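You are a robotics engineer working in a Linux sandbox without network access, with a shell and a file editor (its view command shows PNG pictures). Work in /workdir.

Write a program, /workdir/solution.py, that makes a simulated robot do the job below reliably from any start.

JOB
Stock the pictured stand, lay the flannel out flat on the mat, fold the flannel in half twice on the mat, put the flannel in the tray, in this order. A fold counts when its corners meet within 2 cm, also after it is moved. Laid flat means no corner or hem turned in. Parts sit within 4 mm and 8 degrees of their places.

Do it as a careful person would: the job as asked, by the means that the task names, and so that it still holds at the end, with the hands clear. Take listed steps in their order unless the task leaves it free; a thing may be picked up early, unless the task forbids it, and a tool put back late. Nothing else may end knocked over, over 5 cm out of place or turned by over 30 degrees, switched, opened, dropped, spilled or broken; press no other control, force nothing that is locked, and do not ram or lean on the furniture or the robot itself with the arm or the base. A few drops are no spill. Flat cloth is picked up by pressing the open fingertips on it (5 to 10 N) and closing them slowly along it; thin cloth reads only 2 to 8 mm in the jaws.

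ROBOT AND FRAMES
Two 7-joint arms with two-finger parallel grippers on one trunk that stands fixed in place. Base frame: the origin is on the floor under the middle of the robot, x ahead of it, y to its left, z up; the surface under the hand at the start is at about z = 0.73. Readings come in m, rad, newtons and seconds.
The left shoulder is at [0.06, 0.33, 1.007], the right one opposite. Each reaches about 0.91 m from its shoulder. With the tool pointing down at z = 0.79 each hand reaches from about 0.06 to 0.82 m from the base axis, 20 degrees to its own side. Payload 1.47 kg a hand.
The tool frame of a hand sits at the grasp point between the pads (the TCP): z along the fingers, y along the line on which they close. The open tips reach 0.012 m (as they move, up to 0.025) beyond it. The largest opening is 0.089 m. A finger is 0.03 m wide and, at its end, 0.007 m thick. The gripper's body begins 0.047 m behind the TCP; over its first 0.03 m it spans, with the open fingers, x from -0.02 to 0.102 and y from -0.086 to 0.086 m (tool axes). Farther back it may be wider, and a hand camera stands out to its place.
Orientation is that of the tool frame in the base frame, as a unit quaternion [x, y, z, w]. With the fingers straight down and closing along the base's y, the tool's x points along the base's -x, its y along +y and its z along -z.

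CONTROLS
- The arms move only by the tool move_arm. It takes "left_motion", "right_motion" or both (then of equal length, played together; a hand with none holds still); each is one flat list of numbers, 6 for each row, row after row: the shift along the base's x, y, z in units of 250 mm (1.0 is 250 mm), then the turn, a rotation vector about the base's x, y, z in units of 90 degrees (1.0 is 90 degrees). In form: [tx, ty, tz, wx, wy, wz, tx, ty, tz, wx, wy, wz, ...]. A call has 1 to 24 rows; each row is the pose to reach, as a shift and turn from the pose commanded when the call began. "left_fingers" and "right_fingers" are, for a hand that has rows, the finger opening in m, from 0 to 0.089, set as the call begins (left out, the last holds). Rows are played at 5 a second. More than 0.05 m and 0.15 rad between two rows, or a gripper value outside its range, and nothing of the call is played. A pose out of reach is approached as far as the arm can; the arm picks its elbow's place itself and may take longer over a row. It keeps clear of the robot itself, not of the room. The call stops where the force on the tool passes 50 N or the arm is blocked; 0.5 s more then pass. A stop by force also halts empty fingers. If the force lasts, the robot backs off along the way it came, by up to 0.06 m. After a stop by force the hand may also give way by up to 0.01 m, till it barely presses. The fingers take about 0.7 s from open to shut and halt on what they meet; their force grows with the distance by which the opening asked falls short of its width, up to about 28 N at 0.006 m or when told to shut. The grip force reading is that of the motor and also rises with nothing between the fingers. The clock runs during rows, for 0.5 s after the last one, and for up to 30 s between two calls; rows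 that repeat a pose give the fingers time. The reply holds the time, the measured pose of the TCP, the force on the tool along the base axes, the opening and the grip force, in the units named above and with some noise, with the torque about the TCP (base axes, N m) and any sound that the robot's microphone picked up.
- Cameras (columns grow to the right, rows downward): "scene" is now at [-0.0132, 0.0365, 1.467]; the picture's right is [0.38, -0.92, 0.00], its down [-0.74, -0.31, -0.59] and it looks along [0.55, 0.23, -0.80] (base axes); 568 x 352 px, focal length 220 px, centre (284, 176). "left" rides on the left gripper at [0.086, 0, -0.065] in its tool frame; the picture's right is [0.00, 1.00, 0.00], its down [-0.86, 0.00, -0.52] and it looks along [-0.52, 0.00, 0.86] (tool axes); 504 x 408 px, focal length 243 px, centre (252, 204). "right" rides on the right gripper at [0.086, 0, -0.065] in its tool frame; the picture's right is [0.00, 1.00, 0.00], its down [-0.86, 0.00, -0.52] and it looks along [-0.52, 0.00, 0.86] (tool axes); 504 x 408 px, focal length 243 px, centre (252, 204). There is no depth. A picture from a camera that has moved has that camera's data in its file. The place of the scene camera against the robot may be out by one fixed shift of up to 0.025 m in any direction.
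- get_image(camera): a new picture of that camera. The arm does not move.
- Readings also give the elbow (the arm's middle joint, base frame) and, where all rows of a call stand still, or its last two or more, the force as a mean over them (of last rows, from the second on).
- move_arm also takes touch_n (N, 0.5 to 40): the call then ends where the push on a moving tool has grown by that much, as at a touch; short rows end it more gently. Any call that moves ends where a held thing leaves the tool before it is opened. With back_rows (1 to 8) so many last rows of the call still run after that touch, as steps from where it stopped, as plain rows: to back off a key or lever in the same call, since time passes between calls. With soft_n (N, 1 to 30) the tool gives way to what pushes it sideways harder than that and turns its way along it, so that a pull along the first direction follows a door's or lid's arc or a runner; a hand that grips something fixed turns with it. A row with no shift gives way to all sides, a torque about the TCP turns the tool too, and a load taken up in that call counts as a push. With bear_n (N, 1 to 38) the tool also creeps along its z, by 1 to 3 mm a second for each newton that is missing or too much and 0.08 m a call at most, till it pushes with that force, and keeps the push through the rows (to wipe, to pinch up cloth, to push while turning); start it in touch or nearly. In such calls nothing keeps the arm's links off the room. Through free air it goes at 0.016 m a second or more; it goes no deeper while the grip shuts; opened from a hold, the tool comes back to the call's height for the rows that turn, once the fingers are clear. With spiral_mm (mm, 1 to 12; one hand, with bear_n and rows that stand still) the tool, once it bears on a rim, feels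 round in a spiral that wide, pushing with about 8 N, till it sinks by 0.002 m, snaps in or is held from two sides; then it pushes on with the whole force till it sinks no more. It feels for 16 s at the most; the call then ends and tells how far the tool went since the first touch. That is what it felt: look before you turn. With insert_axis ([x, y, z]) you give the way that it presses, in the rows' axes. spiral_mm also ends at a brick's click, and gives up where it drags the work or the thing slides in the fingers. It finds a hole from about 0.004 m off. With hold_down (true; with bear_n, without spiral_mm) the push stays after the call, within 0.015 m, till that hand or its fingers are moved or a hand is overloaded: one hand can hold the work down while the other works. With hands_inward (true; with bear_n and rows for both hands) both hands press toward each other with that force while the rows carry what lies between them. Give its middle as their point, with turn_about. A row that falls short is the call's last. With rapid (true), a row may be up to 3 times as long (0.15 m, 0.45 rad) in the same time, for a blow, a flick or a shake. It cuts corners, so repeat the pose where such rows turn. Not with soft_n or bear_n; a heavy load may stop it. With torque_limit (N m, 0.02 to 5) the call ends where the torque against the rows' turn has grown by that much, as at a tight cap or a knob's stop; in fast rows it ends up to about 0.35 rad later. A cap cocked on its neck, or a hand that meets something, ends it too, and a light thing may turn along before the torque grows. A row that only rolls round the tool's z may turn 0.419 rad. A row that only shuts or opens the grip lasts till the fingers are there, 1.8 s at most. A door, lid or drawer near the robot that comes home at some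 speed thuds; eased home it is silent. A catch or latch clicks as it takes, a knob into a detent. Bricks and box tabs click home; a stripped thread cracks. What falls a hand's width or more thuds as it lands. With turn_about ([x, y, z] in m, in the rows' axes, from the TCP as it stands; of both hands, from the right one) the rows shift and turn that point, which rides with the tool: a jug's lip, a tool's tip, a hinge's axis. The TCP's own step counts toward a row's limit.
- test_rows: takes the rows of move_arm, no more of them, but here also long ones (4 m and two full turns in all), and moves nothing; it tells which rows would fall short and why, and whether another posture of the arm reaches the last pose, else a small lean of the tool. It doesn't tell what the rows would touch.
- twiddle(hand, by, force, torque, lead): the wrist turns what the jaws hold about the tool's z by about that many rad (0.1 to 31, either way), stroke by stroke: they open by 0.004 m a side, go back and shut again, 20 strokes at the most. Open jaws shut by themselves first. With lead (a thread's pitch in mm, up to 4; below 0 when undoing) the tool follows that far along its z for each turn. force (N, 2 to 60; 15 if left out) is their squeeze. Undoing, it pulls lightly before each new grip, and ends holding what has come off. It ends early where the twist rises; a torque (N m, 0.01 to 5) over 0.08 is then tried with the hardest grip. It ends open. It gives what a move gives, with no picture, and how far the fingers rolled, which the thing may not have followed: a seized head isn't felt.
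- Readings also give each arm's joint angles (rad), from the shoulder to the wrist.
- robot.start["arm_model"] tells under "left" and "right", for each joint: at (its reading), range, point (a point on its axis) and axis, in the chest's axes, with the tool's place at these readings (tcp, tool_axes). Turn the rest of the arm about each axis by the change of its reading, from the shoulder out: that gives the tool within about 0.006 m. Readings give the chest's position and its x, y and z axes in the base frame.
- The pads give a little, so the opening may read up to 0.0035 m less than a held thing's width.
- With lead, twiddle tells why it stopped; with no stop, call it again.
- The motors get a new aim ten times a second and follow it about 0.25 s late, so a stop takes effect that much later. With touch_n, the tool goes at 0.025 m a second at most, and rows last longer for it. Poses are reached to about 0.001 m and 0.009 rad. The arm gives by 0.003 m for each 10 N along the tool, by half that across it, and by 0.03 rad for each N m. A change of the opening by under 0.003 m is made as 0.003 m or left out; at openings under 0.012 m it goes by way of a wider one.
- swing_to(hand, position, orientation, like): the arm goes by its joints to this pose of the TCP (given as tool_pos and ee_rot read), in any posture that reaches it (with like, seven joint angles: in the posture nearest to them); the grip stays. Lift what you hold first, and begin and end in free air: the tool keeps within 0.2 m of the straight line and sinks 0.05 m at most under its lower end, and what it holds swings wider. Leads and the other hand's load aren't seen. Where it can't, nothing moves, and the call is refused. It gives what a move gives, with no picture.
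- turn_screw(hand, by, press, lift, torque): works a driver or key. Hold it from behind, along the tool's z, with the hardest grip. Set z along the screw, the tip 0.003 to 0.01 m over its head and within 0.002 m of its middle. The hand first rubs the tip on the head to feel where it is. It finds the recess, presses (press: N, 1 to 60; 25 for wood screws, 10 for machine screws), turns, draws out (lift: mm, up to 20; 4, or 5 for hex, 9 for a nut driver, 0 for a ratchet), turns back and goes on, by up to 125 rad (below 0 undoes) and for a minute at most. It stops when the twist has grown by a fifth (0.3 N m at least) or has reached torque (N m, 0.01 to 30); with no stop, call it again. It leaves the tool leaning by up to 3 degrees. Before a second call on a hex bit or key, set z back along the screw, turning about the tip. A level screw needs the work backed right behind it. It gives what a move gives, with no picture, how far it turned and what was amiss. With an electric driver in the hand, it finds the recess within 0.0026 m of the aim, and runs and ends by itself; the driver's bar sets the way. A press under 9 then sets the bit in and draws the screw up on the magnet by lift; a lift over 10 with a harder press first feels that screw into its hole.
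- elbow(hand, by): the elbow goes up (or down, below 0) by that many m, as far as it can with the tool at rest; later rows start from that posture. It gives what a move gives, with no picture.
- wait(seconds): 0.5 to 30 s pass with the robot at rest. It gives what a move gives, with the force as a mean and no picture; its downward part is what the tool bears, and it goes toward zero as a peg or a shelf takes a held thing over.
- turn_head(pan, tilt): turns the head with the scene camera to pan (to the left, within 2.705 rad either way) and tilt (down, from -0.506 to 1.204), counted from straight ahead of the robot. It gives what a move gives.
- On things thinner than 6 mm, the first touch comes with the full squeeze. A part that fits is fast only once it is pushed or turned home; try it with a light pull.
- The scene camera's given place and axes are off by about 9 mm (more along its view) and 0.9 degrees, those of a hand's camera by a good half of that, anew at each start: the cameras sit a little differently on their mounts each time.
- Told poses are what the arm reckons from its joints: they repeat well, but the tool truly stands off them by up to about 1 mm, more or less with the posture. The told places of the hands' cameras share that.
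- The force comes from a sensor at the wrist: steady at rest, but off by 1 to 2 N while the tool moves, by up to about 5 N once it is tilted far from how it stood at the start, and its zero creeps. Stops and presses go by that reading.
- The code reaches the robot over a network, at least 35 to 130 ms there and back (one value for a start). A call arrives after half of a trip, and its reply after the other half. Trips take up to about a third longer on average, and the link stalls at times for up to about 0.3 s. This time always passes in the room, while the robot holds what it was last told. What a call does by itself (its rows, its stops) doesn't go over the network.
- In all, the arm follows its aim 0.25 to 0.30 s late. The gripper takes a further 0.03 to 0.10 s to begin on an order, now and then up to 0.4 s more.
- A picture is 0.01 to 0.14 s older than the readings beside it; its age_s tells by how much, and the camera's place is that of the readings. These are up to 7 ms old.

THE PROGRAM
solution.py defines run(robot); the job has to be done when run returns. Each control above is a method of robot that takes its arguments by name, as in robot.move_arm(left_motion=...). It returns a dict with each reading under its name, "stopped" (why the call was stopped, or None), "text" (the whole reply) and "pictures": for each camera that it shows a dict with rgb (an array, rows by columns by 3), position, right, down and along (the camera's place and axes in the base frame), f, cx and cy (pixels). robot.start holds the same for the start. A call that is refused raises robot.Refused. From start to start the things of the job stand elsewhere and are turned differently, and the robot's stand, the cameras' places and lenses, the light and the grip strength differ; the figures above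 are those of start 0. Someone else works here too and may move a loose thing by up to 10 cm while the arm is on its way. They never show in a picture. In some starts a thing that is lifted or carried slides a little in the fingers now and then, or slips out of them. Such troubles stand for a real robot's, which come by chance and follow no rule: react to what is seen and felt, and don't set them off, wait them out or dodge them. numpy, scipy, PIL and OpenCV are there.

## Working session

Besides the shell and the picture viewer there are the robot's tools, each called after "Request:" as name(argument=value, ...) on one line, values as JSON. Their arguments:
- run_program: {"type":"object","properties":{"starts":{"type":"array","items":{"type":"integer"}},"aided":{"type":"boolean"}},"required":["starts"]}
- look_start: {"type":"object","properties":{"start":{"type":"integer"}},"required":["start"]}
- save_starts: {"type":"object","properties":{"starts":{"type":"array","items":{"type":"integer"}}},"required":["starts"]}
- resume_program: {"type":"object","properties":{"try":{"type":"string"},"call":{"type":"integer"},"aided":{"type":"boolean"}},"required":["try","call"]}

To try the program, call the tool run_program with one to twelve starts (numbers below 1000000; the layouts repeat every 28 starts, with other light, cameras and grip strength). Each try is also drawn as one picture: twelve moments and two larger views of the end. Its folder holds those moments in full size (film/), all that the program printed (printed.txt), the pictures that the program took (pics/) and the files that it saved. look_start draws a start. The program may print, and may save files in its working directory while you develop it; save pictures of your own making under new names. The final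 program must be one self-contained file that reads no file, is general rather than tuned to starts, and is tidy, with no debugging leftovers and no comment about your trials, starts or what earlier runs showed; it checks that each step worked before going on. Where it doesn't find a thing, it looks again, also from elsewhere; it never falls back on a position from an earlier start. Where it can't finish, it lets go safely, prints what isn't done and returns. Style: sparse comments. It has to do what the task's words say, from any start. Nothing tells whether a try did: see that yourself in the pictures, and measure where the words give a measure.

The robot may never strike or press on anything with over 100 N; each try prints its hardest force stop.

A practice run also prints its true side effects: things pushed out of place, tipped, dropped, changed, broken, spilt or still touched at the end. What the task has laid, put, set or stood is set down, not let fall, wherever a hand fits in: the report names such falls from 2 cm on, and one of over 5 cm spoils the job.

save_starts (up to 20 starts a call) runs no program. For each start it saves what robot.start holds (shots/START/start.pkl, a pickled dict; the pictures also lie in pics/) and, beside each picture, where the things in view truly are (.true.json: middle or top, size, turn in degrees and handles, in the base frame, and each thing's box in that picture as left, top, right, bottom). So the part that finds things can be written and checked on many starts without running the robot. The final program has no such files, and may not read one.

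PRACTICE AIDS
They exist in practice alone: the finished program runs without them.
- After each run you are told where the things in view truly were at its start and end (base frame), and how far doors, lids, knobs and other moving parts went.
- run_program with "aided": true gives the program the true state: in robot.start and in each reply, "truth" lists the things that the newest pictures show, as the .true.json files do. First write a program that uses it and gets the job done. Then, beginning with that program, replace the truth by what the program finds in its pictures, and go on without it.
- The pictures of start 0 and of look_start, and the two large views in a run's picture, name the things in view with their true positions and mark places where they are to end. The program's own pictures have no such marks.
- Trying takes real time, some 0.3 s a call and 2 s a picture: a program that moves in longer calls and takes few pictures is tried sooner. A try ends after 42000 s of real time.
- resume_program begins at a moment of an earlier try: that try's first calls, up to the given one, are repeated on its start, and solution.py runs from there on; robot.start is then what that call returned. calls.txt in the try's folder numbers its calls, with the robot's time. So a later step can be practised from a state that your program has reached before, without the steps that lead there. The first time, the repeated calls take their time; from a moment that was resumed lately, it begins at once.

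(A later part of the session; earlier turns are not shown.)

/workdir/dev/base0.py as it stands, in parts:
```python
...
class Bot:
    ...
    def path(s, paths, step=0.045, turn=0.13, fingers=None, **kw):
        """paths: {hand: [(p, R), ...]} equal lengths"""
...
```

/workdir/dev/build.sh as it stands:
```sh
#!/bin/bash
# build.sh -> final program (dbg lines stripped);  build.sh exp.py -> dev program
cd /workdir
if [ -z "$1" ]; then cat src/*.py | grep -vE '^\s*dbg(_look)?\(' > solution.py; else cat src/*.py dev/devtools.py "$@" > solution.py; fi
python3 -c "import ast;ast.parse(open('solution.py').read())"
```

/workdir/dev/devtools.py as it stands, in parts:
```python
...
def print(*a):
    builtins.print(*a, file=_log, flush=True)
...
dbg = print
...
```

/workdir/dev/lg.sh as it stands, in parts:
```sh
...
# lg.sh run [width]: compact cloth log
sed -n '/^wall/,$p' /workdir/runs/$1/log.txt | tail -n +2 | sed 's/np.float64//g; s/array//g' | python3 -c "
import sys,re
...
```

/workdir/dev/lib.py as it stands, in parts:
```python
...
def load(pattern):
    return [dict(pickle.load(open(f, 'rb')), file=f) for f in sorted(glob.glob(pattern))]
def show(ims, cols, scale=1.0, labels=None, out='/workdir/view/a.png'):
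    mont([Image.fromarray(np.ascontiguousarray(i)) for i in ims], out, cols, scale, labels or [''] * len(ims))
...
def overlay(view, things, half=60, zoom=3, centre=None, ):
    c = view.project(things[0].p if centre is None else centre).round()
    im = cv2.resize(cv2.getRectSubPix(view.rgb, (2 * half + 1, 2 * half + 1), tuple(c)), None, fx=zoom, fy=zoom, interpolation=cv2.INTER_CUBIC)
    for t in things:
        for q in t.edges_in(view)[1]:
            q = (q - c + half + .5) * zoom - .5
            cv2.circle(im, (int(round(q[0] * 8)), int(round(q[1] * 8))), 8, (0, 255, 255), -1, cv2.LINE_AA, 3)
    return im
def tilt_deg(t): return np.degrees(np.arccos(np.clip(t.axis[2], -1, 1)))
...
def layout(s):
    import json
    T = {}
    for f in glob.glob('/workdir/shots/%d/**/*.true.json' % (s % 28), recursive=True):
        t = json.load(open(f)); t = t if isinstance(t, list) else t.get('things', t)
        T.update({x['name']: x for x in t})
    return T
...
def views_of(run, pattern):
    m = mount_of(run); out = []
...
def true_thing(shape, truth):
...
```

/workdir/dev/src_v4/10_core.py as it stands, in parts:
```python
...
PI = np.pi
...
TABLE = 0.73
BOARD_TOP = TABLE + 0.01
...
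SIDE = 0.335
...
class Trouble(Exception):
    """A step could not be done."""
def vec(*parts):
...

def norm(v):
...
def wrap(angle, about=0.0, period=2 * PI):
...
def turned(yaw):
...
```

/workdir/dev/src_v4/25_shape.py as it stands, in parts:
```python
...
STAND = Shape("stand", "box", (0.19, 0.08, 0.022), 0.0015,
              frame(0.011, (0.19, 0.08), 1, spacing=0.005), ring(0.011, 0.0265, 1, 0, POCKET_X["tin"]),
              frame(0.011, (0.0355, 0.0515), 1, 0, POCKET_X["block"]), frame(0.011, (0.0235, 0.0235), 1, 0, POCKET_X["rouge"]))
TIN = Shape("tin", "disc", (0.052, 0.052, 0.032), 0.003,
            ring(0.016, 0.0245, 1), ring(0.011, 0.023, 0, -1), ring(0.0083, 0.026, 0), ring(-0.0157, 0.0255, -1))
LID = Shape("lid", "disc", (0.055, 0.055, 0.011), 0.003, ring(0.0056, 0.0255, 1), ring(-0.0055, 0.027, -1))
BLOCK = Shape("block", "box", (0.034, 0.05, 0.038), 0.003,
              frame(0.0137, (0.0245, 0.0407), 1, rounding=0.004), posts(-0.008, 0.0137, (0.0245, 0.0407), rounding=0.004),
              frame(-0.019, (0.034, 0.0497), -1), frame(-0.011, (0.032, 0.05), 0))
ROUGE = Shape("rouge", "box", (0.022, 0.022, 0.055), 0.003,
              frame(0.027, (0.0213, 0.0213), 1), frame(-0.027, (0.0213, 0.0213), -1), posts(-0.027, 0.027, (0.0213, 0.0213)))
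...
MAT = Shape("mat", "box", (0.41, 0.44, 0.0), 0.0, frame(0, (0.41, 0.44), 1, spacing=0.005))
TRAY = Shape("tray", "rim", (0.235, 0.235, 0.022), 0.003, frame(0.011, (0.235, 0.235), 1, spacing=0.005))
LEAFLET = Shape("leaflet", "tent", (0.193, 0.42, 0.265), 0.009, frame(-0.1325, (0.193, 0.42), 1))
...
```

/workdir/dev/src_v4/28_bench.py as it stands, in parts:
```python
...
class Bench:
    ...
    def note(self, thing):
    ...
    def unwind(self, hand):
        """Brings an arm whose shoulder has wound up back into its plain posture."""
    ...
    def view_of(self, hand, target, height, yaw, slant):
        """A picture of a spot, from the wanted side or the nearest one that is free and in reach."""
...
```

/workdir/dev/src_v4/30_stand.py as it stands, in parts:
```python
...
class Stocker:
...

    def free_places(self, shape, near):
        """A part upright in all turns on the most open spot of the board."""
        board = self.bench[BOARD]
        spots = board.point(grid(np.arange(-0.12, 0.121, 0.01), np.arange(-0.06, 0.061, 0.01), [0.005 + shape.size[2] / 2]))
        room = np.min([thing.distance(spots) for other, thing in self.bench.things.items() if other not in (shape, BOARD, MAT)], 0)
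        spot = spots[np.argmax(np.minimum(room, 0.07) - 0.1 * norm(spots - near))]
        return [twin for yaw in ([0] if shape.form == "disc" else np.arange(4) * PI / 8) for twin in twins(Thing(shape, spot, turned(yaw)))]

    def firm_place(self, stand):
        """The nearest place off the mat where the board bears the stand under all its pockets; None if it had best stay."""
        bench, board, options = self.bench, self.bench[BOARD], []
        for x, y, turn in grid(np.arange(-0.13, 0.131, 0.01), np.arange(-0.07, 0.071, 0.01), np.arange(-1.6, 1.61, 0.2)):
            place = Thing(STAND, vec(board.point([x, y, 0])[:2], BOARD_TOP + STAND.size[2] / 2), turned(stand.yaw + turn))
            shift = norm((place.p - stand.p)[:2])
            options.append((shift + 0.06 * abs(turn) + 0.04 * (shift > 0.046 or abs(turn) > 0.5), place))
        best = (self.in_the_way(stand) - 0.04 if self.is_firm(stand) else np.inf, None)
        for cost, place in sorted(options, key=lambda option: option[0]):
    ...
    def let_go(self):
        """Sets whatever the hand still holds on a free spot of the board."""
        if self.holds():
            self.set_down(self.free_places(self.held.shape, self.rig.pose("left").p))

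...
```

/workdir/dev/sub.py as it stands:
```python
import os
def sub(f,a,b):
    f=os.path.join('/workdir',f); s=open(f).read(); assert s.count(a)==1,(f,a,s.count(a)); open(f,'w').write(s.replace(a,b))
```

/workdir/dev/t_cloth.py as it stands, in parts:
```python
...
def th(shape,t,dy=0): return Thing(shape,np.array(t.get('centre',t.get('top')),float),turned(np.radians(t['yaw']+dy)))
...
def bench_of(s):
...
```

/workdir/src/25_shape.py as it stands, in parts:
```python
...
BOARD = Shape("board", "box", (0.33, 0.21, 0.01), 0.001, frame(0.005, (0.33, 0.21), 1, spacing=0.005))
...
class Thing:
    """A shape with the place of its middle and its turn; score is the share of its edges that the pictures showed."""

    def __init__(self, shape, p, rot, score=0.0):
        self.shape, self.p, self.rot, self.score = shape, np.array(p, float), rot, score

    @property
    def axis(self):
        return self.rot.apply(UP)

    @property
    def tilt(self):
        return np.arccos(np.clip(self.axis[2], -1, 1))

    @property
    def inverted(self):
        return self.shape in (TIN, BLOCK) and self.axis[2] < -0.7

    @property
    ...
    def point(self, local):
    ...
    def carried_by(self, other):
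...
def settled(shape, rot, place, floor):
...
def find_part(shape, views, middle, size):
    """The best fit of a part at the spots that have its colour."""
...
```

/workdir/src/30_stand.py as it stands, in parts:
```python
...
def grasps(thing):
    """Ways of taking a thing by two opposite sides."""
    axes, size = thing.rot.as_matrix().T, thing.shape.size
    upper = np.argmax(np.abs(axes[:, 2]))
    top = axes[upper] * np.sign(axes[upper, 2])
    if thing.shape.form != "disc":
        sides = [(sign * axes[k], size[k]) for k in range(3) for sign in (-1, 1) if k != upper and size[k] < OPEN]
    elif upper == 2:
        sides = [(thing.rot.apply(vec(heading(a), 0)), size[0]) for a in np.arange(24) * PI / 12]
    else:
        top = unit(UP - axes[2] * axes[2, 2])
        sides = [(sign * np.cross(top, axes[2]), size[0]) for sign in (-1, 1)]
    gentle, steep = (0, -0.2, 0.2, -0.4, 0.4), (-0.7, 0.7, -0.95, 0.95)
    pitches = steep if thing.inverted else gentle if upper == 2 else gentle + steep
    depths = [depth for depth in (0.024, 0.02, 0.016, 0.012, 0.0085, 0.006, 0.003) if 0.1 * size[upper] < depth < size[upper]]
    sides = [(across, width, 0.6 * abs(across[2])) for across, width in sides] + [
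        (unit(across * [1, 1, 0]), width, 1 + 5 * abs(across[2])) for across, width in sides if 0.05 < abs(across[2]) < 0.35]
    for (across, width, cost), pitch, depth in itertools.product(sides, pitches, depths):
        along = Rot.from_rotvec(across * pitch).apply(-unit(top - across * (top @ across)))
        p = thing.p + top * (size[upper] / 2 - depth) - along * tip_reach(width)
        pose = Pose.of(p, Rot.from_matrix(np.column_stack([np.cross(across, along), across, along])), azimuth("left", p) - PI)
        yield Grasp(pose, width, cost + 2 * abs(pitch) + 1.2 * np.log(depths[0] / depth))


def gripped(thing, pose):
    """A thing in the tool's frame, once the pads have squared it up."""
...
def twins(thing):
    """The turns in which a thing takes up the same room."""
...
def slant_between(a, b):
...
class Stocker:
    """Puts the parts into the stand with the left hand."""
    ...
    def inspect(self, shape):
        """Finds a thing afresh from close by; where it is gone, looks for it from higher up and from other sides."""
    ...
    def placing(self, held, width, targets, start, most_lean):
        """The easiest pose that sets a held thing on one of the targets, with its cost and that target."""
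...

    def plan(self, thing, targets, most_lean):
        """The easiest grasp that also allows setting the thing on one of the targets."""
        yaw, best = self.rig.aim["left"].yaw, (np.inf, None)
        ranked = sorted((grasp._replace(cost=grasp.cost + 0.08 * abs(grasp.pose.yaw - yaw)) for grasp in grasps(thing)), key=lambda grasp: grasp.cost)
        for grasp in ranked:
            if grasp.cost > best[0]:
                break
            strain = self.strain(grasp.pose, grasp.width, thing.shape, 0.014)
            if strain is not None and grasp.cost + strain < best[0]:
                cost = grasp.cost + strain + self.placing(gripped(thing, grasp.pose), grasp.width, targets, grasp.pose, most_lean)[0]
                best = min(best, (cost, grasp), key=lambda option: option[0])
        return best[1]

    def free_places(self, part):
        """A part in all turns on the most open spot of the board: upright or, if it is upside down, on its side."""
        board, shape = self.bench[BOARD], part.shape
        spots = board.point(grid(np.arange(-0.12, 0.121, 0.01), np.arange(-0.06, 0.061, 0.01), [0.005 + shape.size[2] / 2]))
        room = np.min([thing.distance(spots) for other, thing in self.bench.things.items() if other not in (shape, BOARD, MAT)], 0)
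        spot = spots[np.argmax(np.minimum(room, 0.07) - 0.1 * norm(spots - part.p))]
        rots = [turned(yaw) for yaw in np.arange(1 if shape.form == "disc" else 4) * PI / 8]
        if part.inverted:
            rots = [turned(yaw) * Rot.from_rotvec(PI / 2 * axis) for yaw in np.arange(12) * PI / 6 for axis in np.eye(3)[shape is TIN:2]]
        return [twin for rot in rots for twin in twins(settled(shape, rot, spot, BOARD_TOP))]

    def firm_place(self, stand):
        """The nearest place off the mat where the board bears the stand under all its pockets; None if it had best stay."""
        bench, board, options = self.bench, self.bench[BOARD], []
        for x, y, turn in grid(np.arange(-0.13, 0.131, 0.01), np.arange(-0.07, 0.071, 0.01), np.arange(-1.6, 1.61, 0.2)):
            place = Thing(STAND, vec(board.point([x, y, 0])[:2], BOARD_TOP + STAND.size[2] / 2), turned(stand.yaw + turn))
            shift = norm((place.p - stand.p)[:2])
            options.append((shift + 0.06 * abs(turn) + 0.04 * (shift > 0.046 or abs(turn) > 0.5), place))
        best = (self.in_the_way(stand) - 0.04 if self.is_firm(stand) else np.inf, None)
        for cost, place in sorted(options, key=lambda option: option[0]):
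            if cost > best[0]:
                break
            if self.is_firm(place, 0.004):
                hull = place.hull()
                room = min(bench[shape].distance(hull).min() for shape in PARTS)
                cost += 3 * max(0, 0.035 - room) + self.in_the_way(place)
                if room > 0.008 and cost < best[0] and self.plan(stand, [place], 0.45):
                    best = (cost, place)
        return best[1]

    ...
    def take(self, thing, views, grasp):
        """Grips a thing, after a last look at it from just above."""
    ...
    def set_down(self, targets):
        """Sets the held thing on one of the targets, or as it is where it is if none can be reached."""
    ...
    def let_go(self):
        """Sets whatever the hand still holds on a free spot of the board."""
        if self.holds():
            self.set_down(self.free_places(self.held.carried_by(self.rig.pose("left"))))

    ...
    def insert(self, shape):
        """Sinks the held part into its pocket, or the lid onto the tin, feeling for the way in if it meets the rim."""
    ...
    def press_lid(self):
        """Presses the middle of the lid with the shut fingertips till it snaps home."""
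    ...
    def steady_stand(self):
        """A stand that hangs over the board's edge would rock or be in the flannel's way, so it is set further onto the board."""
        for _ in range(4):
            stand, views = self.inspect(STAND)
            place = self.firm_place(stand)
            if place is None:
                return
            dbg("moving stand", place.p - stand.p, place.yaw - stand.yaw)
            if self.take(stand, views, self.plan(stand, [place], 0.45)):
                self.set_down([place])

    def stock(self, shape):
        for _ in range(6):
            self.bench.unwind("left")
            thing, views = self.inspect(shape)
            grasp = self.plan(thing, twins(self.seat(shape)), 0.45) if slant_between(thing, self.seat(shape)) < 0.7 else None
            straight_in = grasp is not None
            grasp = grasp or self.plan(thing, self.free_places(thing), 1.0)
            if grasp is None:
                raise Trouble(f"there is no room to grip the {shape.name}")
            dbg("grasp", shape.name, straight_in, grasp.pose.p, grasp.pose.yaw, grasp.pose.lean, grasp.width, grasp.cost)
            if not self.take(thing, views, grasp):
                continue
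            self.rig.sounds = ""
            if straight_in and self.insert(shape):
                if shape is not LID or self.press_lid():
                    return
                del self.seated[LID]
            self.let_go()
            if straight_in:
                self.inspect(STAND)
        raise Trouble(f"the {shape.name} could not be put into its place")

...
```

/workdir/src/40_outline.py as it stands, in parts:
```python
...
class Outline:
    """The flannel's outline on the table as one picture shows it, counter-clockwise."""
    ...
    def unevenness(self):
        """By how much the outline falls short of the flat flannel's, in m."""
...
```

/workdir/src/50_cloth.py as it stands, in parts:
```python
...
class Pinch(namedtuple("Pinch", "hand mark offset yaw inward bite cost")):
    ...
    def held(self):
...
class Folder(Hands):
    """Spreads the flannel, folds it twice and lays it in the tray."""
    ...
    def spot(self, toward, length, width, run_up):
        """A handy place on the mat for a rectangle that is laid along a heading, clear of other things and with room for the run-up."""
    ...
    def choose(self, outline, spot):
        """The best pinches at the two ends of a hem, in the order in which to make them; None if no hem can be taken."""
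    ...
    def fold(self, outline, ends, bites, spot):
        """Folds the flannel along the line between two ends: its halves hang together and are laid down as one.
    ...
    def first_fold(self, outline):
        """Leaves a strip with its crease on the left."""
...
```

```bash
cd /workdir; cat > dev/t_choose.py <<'EOF'
import sys; sys.path.insert(0,'/workdir/dev')
from t_cloth import *
import builtins
def bench_at(run, upto):
    T = layout(int(run.split('start')[1]))
    for f in sorted(glob.glob(run + '/p*.pkl')):
        if f <= upto: T.update(pickle.load(open(f, 'rb'))['truth'])
    b = bench_of(int(run.split('start')[1])); b.wall = b[MAT].p[1] + .6
    tr = T['tray']; b.note(Thing(TRAY, vec(tr.get('centre', tr.get('top'))[:2], .741), turned(np.radians(tr['yaw']))))
    if 'leaflet' in T: L = th(LEAFLET, T['leaflet'], 90); b.note(Thing(LEAFLET, L.p, turned(wrap(L.yaw, 0, PI))))
    b.note(th(STAND, T['polishing stand']))
    return b
if __name__ == '__main__':
  for run in sys.argv[1:]:
    run = '/workdir/runs/' + run; print('==', run)
    for v in views_of(run, 'p*view_of.pkl'):
        if 'look' in v.file: continue
        by = pickle.load(open(v.file, 'rb'))['by']
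        if by[1] not in ('run', '_run'): continue
        b = bench_at(run, v.file); f = Folder(b); o = Outline(v, b[MAT].p[:2], .9, .002)
        if not o.whole: continue
        logs = []; f.fold.__func__.__globals__['dbg'] = lambda *a: logs.append(a)
        f.take_both = lambda *a: False
        if o.unevenness() < .016:
            f.first_fold(o); print(v.file[-24:], 'fold', logs[-1][1], logs[-1][3], 'leaflet front %.3f' % b[LEAFLET].point([-.0965, 0, 0])[0])
        elif abs(o.area / SIDE ** 2 - .52) > .02:
            f.choose(o, f.spot(PI, SIDE, SIDE, .08)); print(v.file[-24:], '%.2f' % (o.area / SIDE ** 2), logs[-1][0], logs[-1][1] and [(p[0], p[1].round(2).tolist(), float(p[2])) for p in logs[-1][1]])
EOF
python3 dev/t_choose.py $(ls runs | grep ^045) 2>&1 | sed 's/np.float64//g; s/array//g' | cut -c1-170 | awk '{k=$2 $3 $4; if (k!=p) print; p=k}'
```

```text
== /workdir/runs/045_start280
80/p251_left_view_of.pkl 0.31 choose 3.78 [('right', [0.35, 0.21], -2.32), ('left', [0.49, 0.36], -1.9)]
80/p293_left_view_of.pkl 0.75 choose 1.71 [('left', [0.62, 0.39], -1.55), ('right', [0.57, 0.08], -5.1)]
80/p336_left_view_of.pkl fold 0.0 [(([0.65  , 0.2056]), (-3.15)), (([0.3128, 0.2092]), (-0.01))] leaflet front 0.781
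80/p442_left_view_of.pkl 0.27 choose 4.46 [('left', [0.52, 0.22], -1.75), ('right', [0.51, 0.08], -4.79)]
== /workdir/runs/045_start283
83/p206_left_view_of.pkl 0.21 choose 2.02 [('right', [0.34, 0.21], -2.83), ('left', [0.47, 0.36], -2.19)]
83/p249_left_view_of.pkl 0.73 choose 2.02 [('right', [0.31, 0.06], -2.95), ('left', [0.59, 0.15], -2.72)]
83/p289_left_view_of.pkl 0.89 choose 1.10 [('left', [0.6, 0.32], -1.72), ('right', [0.57, 0.03], -4.93)]
83/p332_left_view_of.pkl 0.99 choose 1.32 [('right', [0.28, 0.35], -3.24), ('left', [0.62, 0.35], -3.19)]
83/p373_left_view_of.pkl 1.00 choose 0.40 [('right', [0.28, 0.03], -4.69), ('left', [0.28, 0.37], -1.62)]
83/p396_left_view_of.pkl fold 0.34 [(([0.6192, 0.2015]), (-3.13)), (([0.282 , 0.1965]), (0.01))] leaflet front 0.679
83/p481_left_view_of.pkl 0.28 choose 2.68 [('right', [0.3, 0.07], -4.57), ('left', [0.31, 0.25], -1.75)]
83/p535_left_view_of.pkl 0.61 choose 5.38 [('right', [0.26, 0.03], -2.22), ('left', [0.47, 0.08], -3.1)]
83/p578_left_view_of.pkl 0.80 choose 5.01 [('left', [0.62, 0.18], -2.53), ('right', [0.46, 0.06], -2.35)]
83/p617_left_view_of.pkl 0.73 choose 1.29 [('right', [0.28, 0.31], -3.19), ('left', [0.62, 0.29], -3.24)]
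== /workdir/runs/045_start287
87/p297_left_view_of.pkl 0.33 choose 3.44 [('right', [0.36, 0.29], -2.67), ('left', [0.56, 0.38], -2.35)]
87/p300_left_view_of.pkl 0.33 choose 3.54 [('right', [0.36, 0.29], -2.64), ('left', [0.56, 0.38], -2.36)]
87/p340_left_view_of.pkl 0.75 choose 1.94 [('left', [0.57, 0.45], -1.72), ('right', [0.53, 0.18], -4.89)]
87/p383_left_view_of.pkl 0.78 choose 1.50 [('right', [0.26, 0.17], -1.81), ('left', [0.26, 0.45], -1.53)]
87/p435_left_view_of.pkl fold 0.29 [(([0.5967, 0.2967]), (-3.14)), (([0.2624, 0.2957]), (0.0))] leaflet front 0.686
87/p454_left_view_of.pkl fold 0.29 [(([0.5976, 0.2963]), (-3.14)), (([0.2626, 0.2963]), (0.0))] leaflet front 0.686
87/p527_left_view_of.pkl 0.27 choose 2.63 [('right', [0.47, 0.13], -4.65), ('left', [0.46, 0.31], -1.52)]
== /workdir/runs/045_start290
90/p206_left_view_of.pkl 0.31 choose 6.20 None
90/p209_left_view_of.pkl 0.31 choose 6.26 None
== /workdir/runs/045_start291
91/p290_left_view_of.pkl 0.20 choose 5.38 None
91/p293_left_view_of.pkl 0.19 choose 5.74 None
== /workdir/runs/045_start293
93/p201_left_view_of.pkl 0.27 choose 3.02 [('right', [0.38, 0.27], -3.37), ('left', [0.55, 0.32], -2.02)]
93/p242_left_view_of.pkl fold 0.34 [(([0.5839, 0.1995]), (-3.08)), (([0.2521, 0.1796]), (0.06))] leaflet front 0.651
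93/p265_left_view_of.pkl 0.99 choose 1.15 [('left', [0.57, 0.37], -1.56), ('right', [0.58, 0.04], -4.77)]
93/p308_left_view_of.pkl fold 0.34 [(([0.5904, 0.1629]), (-3.17)), (([0.2544, 0.1721]), (-0.03))] leaflet front 0.651
93/p334_left_view_of.pkl fold 1.0 [(([0.6276, 0.1988]), (-3.15)), (([0.2916, 0.2029]), (-0.01))] leaflet front 0.651
93/p349_left_view_of.pkl fold 1.0 [(([0.6275, 0.1989]), (-3.15)), (([0.2916, 0.203 ]), (-0.01))] leaflet front 0.651
93/p364_left_view_of.pkl fold 1.0 [(([0.6276, 0.1992]), (-3.15)), (([0.2916, 0.203 ]), (-0.01))] leaflet front 0.651
93/p404_left_view_of.pkl fold 12 None leaflet front 0.651
93/p481_left_view_of.pkl 0.92 choose 0.58 [('left', [0.35, 0.43], -1.72), ('right', [0.35, 0.09], -4.61)]
93/p521_left_view_of.pkl fold 0.68 [(([0.6024, 0.159 ]), (-3.19)), (([0.2676, 0.1753]), (-0.05))] leaflet front 0.651
93/p547_left_view_of.pkl fold 12 None leaflet front 0.651
== /workdir/runs/045_start294
94/p203_left_view_of.pkl 0.25 choose 4.09 [('right', [0.35, 0.3], -2.76), ('left', [0.52, 0.41], -1.93)]
94/p243_left_view_of.pkl 0.66 choose 1.62 [('right', [0.26, 0.14], -2.56), ('left', [0.55, 0.25], -2.69)]
94/p283_left_view_of.pkl fold 0.42 [(([0.5856, 0.277 ]), (-3.18)), (([0.252 , 0.2885]), (-0.03))] leaflet front 0.660
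94/p376_left_view_of.pkl 0.27 choose 2.50 [('right', [0.3, 0.14], -4.71), ('left', [0.3, 0.32], -1.57)]
4/p419_right_view_of.pkl 0.28 choose 3.99 [('left', [0.46, 0.06], -1.59), ('right', [0.47, -0.12], -3.84)]
== /workdir/runs/045_start298
98/p220_left_view_of.pkl 0.21 choose 2.71 [('right', [0.42, 0.24], -2.75), ('left', [0.58, 0.28], -2.5)]
98/p270_left_view_of.pkl 0.95 choose 1.87 [('right', [0.22, 0.06], -3.14), ('left', [0.55, 0.1], -2.95)]
98/p318_left_view_of.pkl fold 0.39 [(([0.5832, 0.2382]), (-3.16)), (([0.2473, 0.2449]), (-0.02))] leaflet front 0.685
98/p344_left_view_of.pkl 0.92 choose 4.22 [('right', [0.32, 0.12], -3.18), ('left', [0.64, 0.13], -5.89)]
98/p388_left_view_of.pkl fold 0.73 [(([0.594 , 0.2137]), (-3.21)), (([0.2604, 0.2381]), (-0.07))] leaflet front 0.685
98/p414_left_view_of.pkl fold 1.39 [(([0.6252, 0.2398]), (-3.2)), (([0.2892, 0.2596]), (-0.06))] leaflet front 0.685
98/p457_left_view_of.pkl fold 0.73 [(([0.5862, 0.2301]), (-3.13)), (([0.252 , 0.2274]), (0.01))] leaflet front 0.685
98/p480_left_view_of.pkl fold 0.73 [(([0.5856, 0.2302]), (-3.13)), (([0.252 , 0.2275]), (0.01))] leaflet front 0.685
98/p554_left_view_of.pkl 0.27 choose 2.36 [('right', [0.3, 0.09], -4.71), ('left', [0.3, 0.27], -1.57)]
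8/p598_right_view_of.pkl 0.27 choose 2.77 [('right', [0.55, -0.19], -4.75), ('left', [0.55, -0.01], -1.57)]
== /workdir/runs/045_start299
99/p197_left_view_of.pkl 0.21 choose 5.92 None
99/p200_left_view_of.pkl 0.21 choose 6.05 None
== /workdir/runs/045_start301
01/p240_left_view_of.pkl 0.21 choose 2.21 [('right', [0.51, 0.16], -3.89), ('left', [0.45, 0.34], -1.27)]
01/p259_left_view_of.pkl 0.21 choose 2.15 [('right', [0.3, 0.19], -2.76), ('left', [0.45, 0.34], -2.58)]
01/p302_left_view_of.pkl 0.89 choose 1.85 [('right', [0.27, 0.09], -3.09), ('left', [0.6, 0.14], -2.76)]
01/p342_left_view_of.pkl fold 0.0 [(([0.6108, 0.2187]), (-3.19)), (([0.2727, 0.2352]), (-0.05))] leaflet front 0.820
01/p368_left_view_of.pkl fold 0.0 [(([0.5844, 0.2413]), (-3.2)), (([0.246 , 0.2623]), (-0.06))] leaflet front 0.820
01/p414_left_view_of.pkl fold 0.0 [(([0.6108, 0.2134]), (-3.19)), (([0.2751, 0.2308]), (-0.05))] leaflet front 0.820
01/p437_left_view_of.pkl fold 0.0 [(([0.5808, 0.1898]), (-3.18)), (([0.2436, 0.2041]), (-0.04))] leaflet front 0.820
01/p510_left_view_of.pkl 0.28 choose 2.50 [('right', [0.3, 0.09], -4.75), ('left', [0.31, 0.27], -1.62)]
1/p553_right_view_of.pkl 0.28 choose 2.96 [('left', [0.45, 0.0], -1.67), ('right', [0.44, -0.17], -4.78)]
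== /workdir/runs/045_start304
04/p297_left_view_of.pkl 0.29 choose 2.91 [('right', [0.41, 0.27], -3.87), ('left', [0.58, 0.32], -2.39)]
04/p300_left_view_of.pkl 0.29 choose 3.37 [('right', [0.42, 0.26], -3.16), ('left', [0.58, 0.32], -2.41)]
04/p343_left_view_of.pkl 0.62 choose 1.62 [('right', [0.23, 0.04], -1.94), ('left', [0.28, 0.36], -1.76)]
04/p387_left_view_of.pkl 0.97 choose 0.84 [('right', [0.27, 0.06], -4.73), ('left', [0.27, 0.39], -1.57)]
04/p413_left_view_of.pkl fold 0.0 [(([0.5676, 0.2637]), (-3.1)), (([0.2352, 0.2491]), (0.04))] leaflet front 0.739
04/p511_left_view_of.pkl fold 0.0 [(([0.6121, 0.2152]), (-3.16)), (([0.2748, 0.2201]), (-0.01))] leaflet front 0.739
04/p537_left_view_of.pkl fold 0.0 [(([0.6492, 0.2501]), (-3.14)), (([0.312 , 0.2512]), (-0.0))] leaflet front 0.739
04/p621_left_view_of.pkl 0.27 choose 2.86 [('right', [0.27, 0.07], -4.81), ('left', [0.29, 0.24], -1.7)]
== /workdir/runs/045_start307
07/p253_left_view_of.pkl 0.24 choose 2.82 [('right', [0.54, 0.16], -4.54), ('left', [0.54, 0.34], -1.68)]
07/p298_left_view_of.pkl 0.61 choose 3.90 [('left', [0.55, 0.26], -2.12), ('right', [0.4, 0.07], -2.16)]
07/p336_left_view_of.pkl 0.82 choose 2.44 [('right', [0.26, 0.09], -3.14), ('left', [0.59, 0.09], -3.08)]
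07/p398_left_view_of.pkl 0.93 choose 0.59 [('left', [0.55, 0.4], -1.6), ('right', [0.55, 0.07], -4.72)]
07/p445_left_view_of.pkl fold 0.68 [(([0.596 , 0.2088]), (-3.22)), (([0.2627, 0.2348]), (-0.08))] leaflet front 0.661
07/p468_left_view_of.pkl fold 0.68 [(([0.5953, 0.2089]), (-3.22)), (([0.2628, 0.2348]), (-0.08))] leaflet front 0.661
07/p483_left_view_of.pkl fold 0.68 [(([0.596 , 0.2085]), (-3.22)), (([0.2628, 0.2349]), (-0.08))] leaflet front 0.661
07/p497_left_view_of.pkl fold 0.68 [(([0.5957, 0.2089]), (-3.22)), (([0.2627, 0.2348]), (-0.08))] leaflet front 0.661
07/p511_left_view_of.pkl fold 0.68 [(([0.5954, 0.2086]), (-3.22)), (([0.262 , 0.2352]), (-0.08))] leaflet front 0.661
07/p534_left_view_of.pkl fold 0.68 [(([0.5964, 0.2095]), (-3.22)), (([0.2627, 0.2349]), (-0.08))] leaflet front 0.661
07/p548_left_view_of.pkl fold 0.68 [(([0.5962, 0.2091]), (-3.22)), (([0.2618, 0.2352]), (-0.08))] leaflet front 0.661
07/p576_left_view_of.pkl fold 0.68 [(([0.5963, 0.2099]), (-3.22)), (([0.2629, 0.2357]), (-0.08))] leaflet front 0.661
07/p614_left_view_of.pkl fold 0.68 [(([0.5959, 0.2096]), (-3.22)), (([0.2628, 0.2354]), (-0.08))] leaflet front 0.661
07/p628_left_view_of.pkl fold 0.68 [(([0.5958, 0.2094]), (-3.22)), (([0.2628, 0.2353]), (-0.08))] leaflet front 0.661
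07/p642_left_view_of.pkl fold 0.68 [(([0.5964, 0.2094]), (-3.22)), (([0.2627, 0.2357]), (-0.08))] leaflet front 0.661
```

```bash
cd /workdir; cat > dev/t_flip.py <<'EOF'
import sys; sys.path.insert(0,'/workdir/dev')
from t_choose import *
run='/workdir/runs/045_start283'
V=views_of(run,'p*left_view_of.pkl'); V=[v for v in V if 66<=int(v.file.split('/p')[-1][:3])<=160]
ims=[]
for k in range(0,len(V)-1,5):
    vs=V[k:k+2]; T=vs[-1].truth.get('wax tin') or vs[0].truth.get('wax tin')
    if not T: continue
    t0=time.time(); t=find_part(TIN,vs,np.array(T['centre'])+[.01,.01,0],.34)
    print(vs[0].file[-22:], round(t.score,2), ((t.p-T['centre'])*1000).round(1), round(tilt_deg(t)), T['tilt'], T['centre'], '%.1fs'%(time.time()-t0))
    ims.append(overlay(vs[0],[t],50,3))
show(ims,4)
b=bench_at(run,V[0].file); 
for sh in (LID,BLOCK,ROUGE): b.note(true_thing(sh,layout(283))[0])
b.note(t); s=Stocker(b); t0=time.time()
g=s.plan(t,s.free_places(t),1.0); print(g and (g.pose.p,g.pose.yaw,g.pose.lean,g.cost),time.time()-t0)
c,pose,target=s.placing(gripped(t,g.pose),g.width,s.free_places(t),g.pose,1.0); print(c,pose.p,pose.yaw,pose.lean,target.p,target.axis)
b.note(target); t0=time.time(); g=s.plan(target,s.free_places(target),1.0); print(g and (g.pose.p,g.pose.yaw,g.pose.lean,g.cost),time.time()-t0)
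EOF
python3 dev/t_flip.py
```

```text
/p067_left_view_of.pkl 0.69 [ 0.6 -0.1 -1.6] 180 180 [0.477, 0.375, 0.746] 1.4s
/p082_left_view_of.pkl 0.76 [ 0.1 -0.1 -1.9] 180 180 [0.477, 0.375, 0.746] 0.5s
/p097_left_view_of.pkl 0.79 [ 0.1  0.  -1.8] 180 180 [0.477, 0.375, 0.746] 0.6s
/p112_left_view_of.pkl 0.8 [ 0.3  0.1 -1.7] 180 180 [0.477, 0.375, 0.746] 0.7s
/p128_left_view_of.pkl 0.5 [158.  -65.1  20.1] 90 180 [0.477, 0.375, 0.746] 1.3s
/p143_left_view_of.pkl 0.78 [ 0.2 -0.  -1.6] 180 180 [0.477, 0.375, 0.746] 0.5s
(array([0.461 , 0.3656, 0.7578]), -2.6179964672246694, array([0.8227, 0.475 ]), np.float64(2.4679983107029977)) 3.8033816814422607
1.2415933008980877 [0.4216 0.4817 0.7847] -2.6179938779914944 [-0.5376 -0.3104] [0.41  0.475 0.766] [-0.866 -0.5    0.   ]
(array([0.3938, 0.4656, 0.7814]), -2.6179938779914944, array([0.8227, 0.475 ]), np.float64(1.9814395102393194)) 0.1282944679260254
```

```bash
cd /workdir; sed -n 50,64p runs/045_start283/calls.txt | cut -c1-150; cat dev/exp_stock.py; sed -n 52,60p runs/045_start283/trace.txt | cut -c1-250
```

```text
50 72.2 s move_arm
51 72.3 s get_image
52 73.5 s move_arm
53 76.0 s move_arm
54 77.2 s move_arm
55 78.6 s move_arm
56 80.3 s move_arm
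57 80.4 s test_rows
58 82.9 s move_arm
59 83.0 s test_rows
60 85.2 s move_arm
61 85.3 s get_image
62 85.3 s test_rows
63 88.6 s move_arm
64 88.7 s get_image

def run(robot):
    rig = Rig(Spy(robot)); bench = Bench(rig)
    try:
        bench.survey()
        print(errors(bench), '\nwall', bench.wall - bench[MAT].p[1], rig.mount)
        Stocker(bench).run()
        rig.go('left', rig.aim['left'].at_height(0.95))
        print('DONE', rig.now['t'])
    except Exception:
        import traceback; print(traceback.format_exc())
52 take<stock<run move_arm t=73.5 {'left_fingers': 0.066} | l [0.429, 0.4732, 0.8057] F[-0.13, -0.27, -0.36] g0.066/0.0 J[-0.6, 0.1, 0.2, 2.5, -0.0, 0.6, 0.7] 
53 take<stock<run move_arm t=76.0 {'touch_n': 5} | l [0.4298, 0.4723, 0.7782] F[-0.16, -0.08, -0.03] g0.066/0.1 J[-0.6, 0.1, 0.2, 2.5, -0.1, 0.5, 0.7] 
54 take<stock<run move_arm t=77.2 {'left_fingers': 0.055999999999999994} | l [0.4298, 0.4723, 0.7782] F[-0.17, -0.09, 0.01] g0.0561/0.1 J[-0.6, 0.1, 0.2, 2.5, -0.1, 0.5, 0.7] 
55 take<stock<run move_arm t=78.6 {'left_fingers': 0.039999999999999994} | l [0.4298, 0.4723, 0.7782] F[-0.19, -0.09, 0.07] g0.0516/27.5 J[-0.6, 0.1, 0.2, 2.5, -0.1, 0.5, 0.7] 
56 take<stock<run move_arm t=80.3 {} | l [0.4295, 0.4727, 0.7904] F[-0.32, -0.2, -1.01] g0.0516/28.3 J[-0.6, 0.1, 0.2, 2.5, -0.0, 0.5, 0.7] 
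57 can_play<travel<hover test_rows  ['every row is in reach']
58 travel<hover<insert move_arm t=82.9 {} | l [0.5109, 0.4742, 0.8112] F[-0.58, 0.31, 2.22] g0.0372/2.4 J[-0.6, 0.3, 0.3, 2.2, -0.1, 0.7, 0.9] ['stopped in row 7 (left hand): the held thing left the tool; the commanded pose is now the measured one']
59 can_play<travel<view_of test_rows  ['every row is in reach']
60 travel<view_of<close_views move_arm t=85.2 {'left_fingers': 0.089} | l [0.5571, 0.5844, 0.9246] F[0.03, -0.23, 0.39] g0.0885/0.1 J[-0.7, 0.4, 0.2, 1.6, -0.0, 1.2, 0.7] 
```

```bash
cd /workdir; mkdir -p dev/src_v5; cp src/*.py dev/src_v5/; dev/build.sh dev/exp_stock.py
```

```text
(no output)
```

Request:
resume_program(try="045_start283", call=58, aided=true)

```text
start 283: the program ran to its end; ended at 162 s after 50 calls; force stops 0; side effects: none; picture: runs/046_start283/film.png
truly, at the start (base frame, m): polishing stand middle [0.586, 0.549, 0.751], turned 43.0 degrees; wax tin middle [0.429, 0.472, 0.756], turned -113.0 degrees; buffing block middle [0.282, 0.49, 0.759], turned 106.0 degrees; rouge bar middle [0.247, 0.432, 0.757], turned 57.0 degrees; wax tin lid middle [0.31, 0.637, 0.745], turned 153.0 degrees; flannel middle [0.465, 0.219, 0.754], its own corners [[0.339, 0.211, 0.735], [0.4, 0.179, 0.731], [0.556, 0.175, 0.731], [0.456, 0.347, 0.731]], 21% lying open; mat top [0.45, 0.195, 0.73], turned -90.0 degrees; cloth tray top [0.372, -0.139, 0.734], turned -96.0 degrees; leaflet middle [0.692, 0.118, 0.863], turned -97.0 degrees; tray middle [0.372, -0.139, 0.741], turned -96.0 degrees; polishing board middle [0.442, 0.546, 0.735], turned -87.0 degrees
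truly, at the end (base frame, m): polishing stand middle [0.551, 0.571, 0.751], turned 67.0 degrees; wax tin middle [0.403, 0.481, 0.766], turned 30.0 degrees; buffing block middle [0.282, 0.49, 0.759], turned 106.0 degrees; rouge bar middle [0.247, 0.432, 0.757], turned 57.0 degrees; wax tin lid middle [0.31, 0.637, 0.745], turned 153.0 degrees; flannel middle [0.464, 0.219, 0.754], its own corners [[0.339, 0.211, 0.735], [0.4, 0.179, 0.731], [0.556, 0.175, 0.731], [0.454, 0.346, 0.731]], 21% lying open; cloth tray top [0.372, -0.139, 0.734], turned -96.0 degrees; polishing board middle [0.442, 0.546, 0.735], turned -87.0 degrees; tray middle [0.372, -0.139, 0.741], turned -96.0 degrees
```

```bash
cd /workdir; cut -c1-220 runs/046_start283/log.txt; tail -12 runs/046_start283/trace.txt | cut -c1-250
```

```text
leaflet 0.77 [[ 0.8 10.8 -0.5] t0.0/0 y0.1]
mat 0.70 [[-0.2  0.4  0. ] t0.0/0 y-0.1]
board 0.73 [[-0.   0.7 -0. ] t0.0/0 y-0.5]
tray 0.69 [[-2.2  0.2 -0. ] t0.0/0 y0.5]
stand 0.96 [[ 0.5  0.7 -0.4] t0.0/0 y-0.3]
tin 0.74 [[0.4 1.8 0.4] t180.0/180]
lid 0.69 [[1.9 0.5 4.6] t16.4/0]
block 0.78 [[0.8 0.2 1.2] t0.0/0 y-0.2]
rouge 0.85 [[0.5 0.6 0.6] t0.0/0 y0.6] 
wall 0.6022916258922932 {'left': array([ 0.0058, -0.0025,  0.0036, -0.0027, -0.0015, -0.0018]), 'right': array([-0.0006, -0.0016, -0.0032, -0.0018, -0.0018,  0.0132])}
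inspect stand 0.9255847300518175 [[ 1.1  0.4 -0.7] t0.0/0 y-0.3]
inspect tin 0.750976753363568 [[ 0.4 -0.  -0.6] t180.0/180]
grasp tin False [0.4684 0.3868 0.759 ] -4.057891705161691 [ 0.4261 -0.5553] 0.052 1.7033172547607494
last look 0.7438046617111709 [ 0.1017  0.0191 -0.0545] [[ 0.5  0.  -0.7] t179.1/180]
gripped 0.0516 [-0.35 -0.29  0.22]
in hand tin 0.7457742288275494 [-0.8963 -0.7475  0.9646] [[ 0.7  0.4 -1.8] t178.3/179]
inspect tin 0.6144770529447022 [[-0.1  0.4 -0.5] t90.0/90]
Traceback (most recent call last):
  File "solution.py", line 2193, in run
    Stocker(bench).run()
    ~~~~~~~~~~~~~~~~~~^^
  File "solution.py", line 1301, in run
    self.stock(shape)
    ~~~~~~~~~~^^^^^^^
  File "solution.py", line 1282, in stock
    raise Trouble(f"there is no room to grip the {shape.name}")
<run_path>.Trouble: there is no room to grip the tin

39 set_down<let_go<stock get_image left 
40 can_play<travel<set_down test_rows  ['every row is in reach']
41 travel<set_down<let_go move_arm t=148.7 {} | l [0.412, 0.4718, 0.7935] F[0.52, 0.44, -1.02] g0.0516/28.0 J[0.2, 0.4, -0.2, 2.3, -0.7, 1.1, -0.5] 
42 lower<set_down<let_go move_arm t=151.8 {'touch_n': 3} | l [0.4118, 0.4722, 0.7811] F[0.1, 0.5, -0.4] g0.0516/27.6 J[0.2, 0.4, -0.2, 2.3, -0.7, 1.1, -0.5] ["stopped in row 12 (left hand): the force on the tool changed by as much as was asked; the c
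43 release<set_down<let_go move_arm t=153.2 {'left_fingers': 0.0626} | l [0.4118, 0.4723, 0.7811] F[0.29, 0.49, -0.41] g0.0624/0.0 J[0.2, 0.4, -0.2, 2.3, -0.7, 1.1, -0.5] 
44 release<set_down<let_go move_arm t=155.3 {} | l [0.4227, 0.4527, 0.8208] F[0.04, 0.63, -0.21] g0.0624/0.0 J[0.2, 0.3, -0.2, 2.2, -0.7, 1.2, -0.6] 
45 can_play<travel<view_of test_rows  ['every row is in reach']
46 travel<view_of<close_views move_arm t=158.0 {'left_fingers': 0.089} | l [0.4019, 0.4916, 0.8741] F[0.12, 0.19, -0.27] g0.0885/0.1 J[0.0, -0.2, -0.4, 2.5, -0.2, 0.8, -1.3] 
47 view_of<close_views<inspect get_image left 
48 can_play<travel<view_of test_rows  ['every row is in reach']
49 travel<view_of<close_views move_arm t=161.4 {'left_fingers': 0.089} | l [0.3976, 0.4848, 0.8738] F[0.14, -0.06, -0.17] g0.0885/0.0 J[-0.1, -0.1, -0.3, 2.4, -0.1, 0.9, -0.3] 
50 view_of<close_views<inspect get_image left 
```

View /workdir/runs/046_start283/film.png

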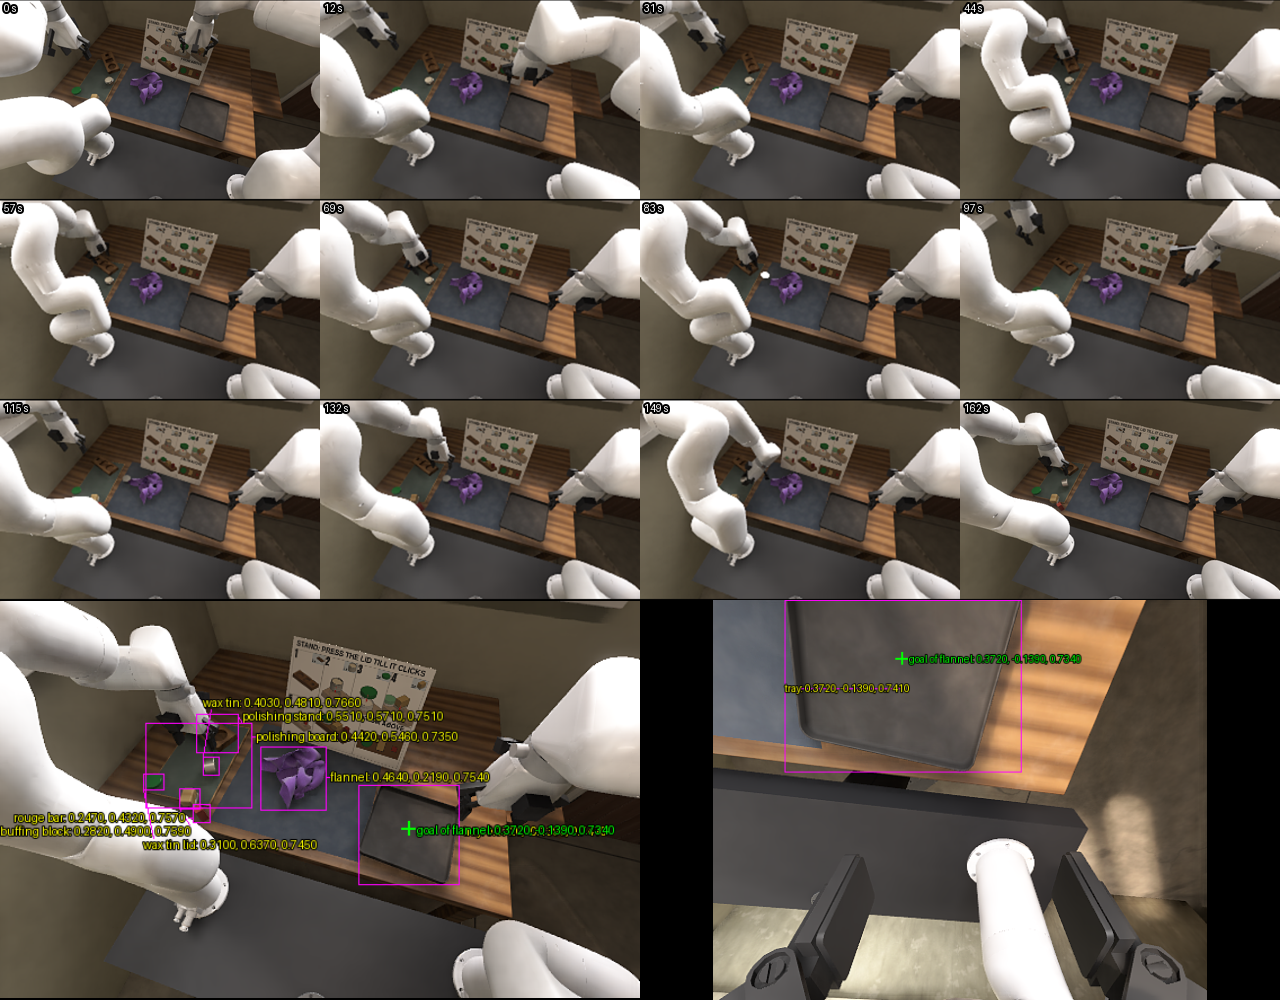

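```bash
cd /workdir; cat > /tmp/e2.py <<'EOF'
import sys; sys.path.insert(0,'/workdir/dev')
from sub import sub
F='src/30_stand.py'
sub(F,'''    def free_places(self, part):
        """A part in all turns on the most open spot of the board: upright or, if it is upside down, on its side."""
        board, shape = self.bench[BOARD], part.shape
''','''    def free_places(self, shape, near):
        """A part upright in all turns on the most open spot of the board."""
        board = self.bench[BOARD]
''')
sub(F,'''        spot = spots[np.argmax(np.minimum(room, 0.07) - 0.1 * norm(spots - part.p))]
        rots = [turned(yaw) for yaw in np.arange(1 if shape.form == "disc" else 4) * PI / 8]
        if part.inverted:
            rots = [turned(yaw) * Rot.from_rotvec(PI / 2 * axis) for yaw in np.arange(12) * PI / 6 for axis in np.eye(3)[shape is TIN:2]]
        return [twin for rot in rots for twin in twins(settled(shape, rot, spot, BOARD_TOP))]
''','''        spot = spots[np.argmax(np.minimum(room, 0.07) - 0.1 * norm(spots - near))]
        return [twin for yaw in ([0] if shape.form == "disc" else np.arange(4) * PI / 8) for twin in twins(Thing(shape, spot, turned(yaw)))]

    def halfway_places(self, upright):
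        """The ways of laying a part on its side from which it can most easily be stood up on one of these places."""
        shape, spot = upright[0].shape, upright[0].p
        falls = [Rot.from_rotvec(PI / 2 * axis) for axis in np.eye(3)[:2 if shape is BLOCK else 1]]
        places = [settled(shape, turned(yaw) * fall, spot, BOARD_TOP) for yaw in np.arange(12) * PI / 6 for fall in falls]
        costs = [self.rate(place, upright, 1.0)[0] for place in places]
        return [twin for place, cost in zip(places, costs) if cost < min(costs) + 1.5 for twin in twins(place)]
''')
sub(F,'self.free_places(self.held.carried_by(self.rig.pose("left")))','self.free_places(self.held.shape, self.rig.pose("left").p)')
sub(F,'''    def plan(self, thing, targets, most_lean):
        """The easiest grasp that also allows setting the thing on one of the targets."""
''','''    def rate(self, thing, targets, most_lean):
        """The cost of the easiest grasp that also allows setting the thing on one of the targets, and that grasp."""
''')
sub(F,'''                best = min(best, (cost, grasp), key=lambda option: option[0])
        return best[1]
''','''                best = min(best, (cost, grasp), key=lambda option: option[0])
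        return best

    def plan(self, thing):
        """A grasp, and the places to set the part on first if it cannot go straight into the stand."""
        seat = self.seat(thing.shape)
        grasp, places = self.rate(thing, twins(seat), 0.45)[1] if slant_between(thing, seat) < 0.7 else None, None
        if grasp is None:
            places = self.free_places(thing.shape, thing.p)
            grasp = self.rate(thing, places, 1.0)[1]
        if grasp is None and thing.tilt > 0.7:
            places = self.halfway_places(places)
            grasp = self.rate(thing, places, 1.0)[1]
        if grasp is None:
            raise Trouble(f"there is no room to grip the {thing.shape.name}")
        return grasp, places
''')
sub(F,'self.plan(stand, [place], 0.45):','self.rate(stand, [place], 0.45)[1]:')
sub(F,'self.plan(stand, [place], 0.45))','self.rate(stand, [place], 0.45)[1])')
sub(F,'''        for _ in range(6):
            self.bench.unwind("left")
            thing, views = self.inspect(shape)
            grasp = self.plan(thing, twins(self.seat(shape)), 0.45) if slant_between(thing, self.seat(shape)) < 0.7 else None
            straight_in = grasp is not None
            grasp = grasp or self.plan(thing, self.free_places(thing), 1.0)
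            if grasp is None:
                raise Trouble(f"there is no room to grip the {shape.name}")
            dbg("grasp", shape.name, straight_in, grasp.pose.p, grasp.pose.yaw, grasp.pose.lean, grasp.width, grasp.cost)
            if not self.take(thing, views, grasp):
                continue
            self.rig.sounds = ""
            if straight_in and self.insert(shape):
                if shape is not LID or self.press_lid():
                    return
                del self.seated[LID]
            self.let_go()
            if straight_in:
                self.inspect(STAND)
''','''        for _ in range(9):
            self.bench.unwind("left")
            thing, views = self.inspect(shape)
            grasp, places = self.plan(thing)
            dbg("grasp", shape.name, not places, grasp.pose.p, grasp.pose.yaw, grasp.pose.lean, grasp.width, grasp.cost)
            if not self.take(thing, views, grasp):
                continue
            if places:
                self.set_down(places)
                continue
            self.rig.sounds = ""
            if self.insert(shape):
                if shape is not LID or self.press_lid():
                    return
                del self.seated[LID]
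            self.let_go()
            self.inspect(STAND)
''')
sub(F,'steep if thing.inverted else','steep if thing.tilt > 2.4 and upper == 2 else')
sub('src/25_shape.py','''    @property
    def inverted(self):
        return self.shape in (TIN, BLOCK) and self.axis[2] < -0.7

''','')
EOF
python3 /tmp/e2.py; grep -n "steep" src/30_stand.py; python3 - <<'EOF'
import re
s=open('/workdir/dev/t_flip.py').read()
s=s[:s.index('b.note(t); s=Stocker')]+'''
b.note(t); s=Stocker(b)
for sh,rot in ((TIN,t.rot),(BLOCK,Rot.from_rotvec([0,PI,0])),(BLOCK,Rot.from_rotvec([0,PI/2,0])),(TIN,turned(2)*Rot.from_rotvec([0,PI/2,0])),(TIN,turned(-1)*Rot.from_rotvec([0,PI/2,0]))):
  thing=settled(sh,rot,t.p,TABLE); keep=dict(b.things); b.note(true_thing(TIN,layout(283))[0]); print(sh.name)
  for k in range(4):
    b.note(thing); t0=time.time(); g,places=s.plan(thing)
    print('  ',round(tilt_deg(thing)),g.pose.p,round(g.pose.yaw,2),g.pose.lean,round(g.cost,2),places and len(places),'%.0fs'%(time.time()-t0))
    if not places: break
    thing=s.placing(gripped(thing,g.pose),g.width,places,g.pose,1.0)[2]
  b.things=keep
'''
open('/workdir/dev/t_flip.py','w').write(s)
EOF
python3 dev/t_flip.py | tail -n +7
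```

```text
20:    gentle, steep = (0, -0.2, 0.2, -0.4, 0.4), (-0.7, 0.7, -0.95, 0.95)
21:    pitches = steep if thing.tilt > 2.4 and upper == 2 else gentle if upper == 2 else gentle + steep
tin
   180 [0.461  0.3656 0.7594] -2.62 [0.8227 0.475 ] 2.47 216 9s
   90 [0.3938 0.4656 0.7814] -2.62 [0.8227 0.475 ] 1.98 24 0s
   0 [0.41   0.475  0.7791] -1.57 [0. 0.] 0.49 None 1s
block
   180 [0.4772 0.3546 0.7586] -1.57 [0.   0.95] 1.9 22 6s
   90 [0.3476 0.4648 0.7806] -0.52 [-0.8227  0.475 ] 1.99 8 0s
   0 [0.33   0.475  0.7815] -2.36 [0. 0.] 0.28 None 0s
block
   90 [0.4772 0.375  0.7647] -1.57 [0. 0.] 0.0 22 7s
   90 [0.3376 0.4619 0.772 ] -4.19 [-0.35    0.6062] 1.83 8 0s
   0 [0.33  0.475 0.783] -1.18 [0. 0.] 0.25 None 0s
tin
   90 [0.471  0.3885 0.7756] -1.14 [ 0.2913 -0.6365] 1.44 24 0s
   0 [0.41   0.475  0.7791] -1.57 [0. 0.] 0.49 None 1s
tin
   90 [0.4852 0.3625 0.7756] -4.14 [-0.3782  0.589 ] 1.6 24 0s
   0 [0.41   0.475  0.7791] -1.57 [0. 0.] 0.49 None 1s
```

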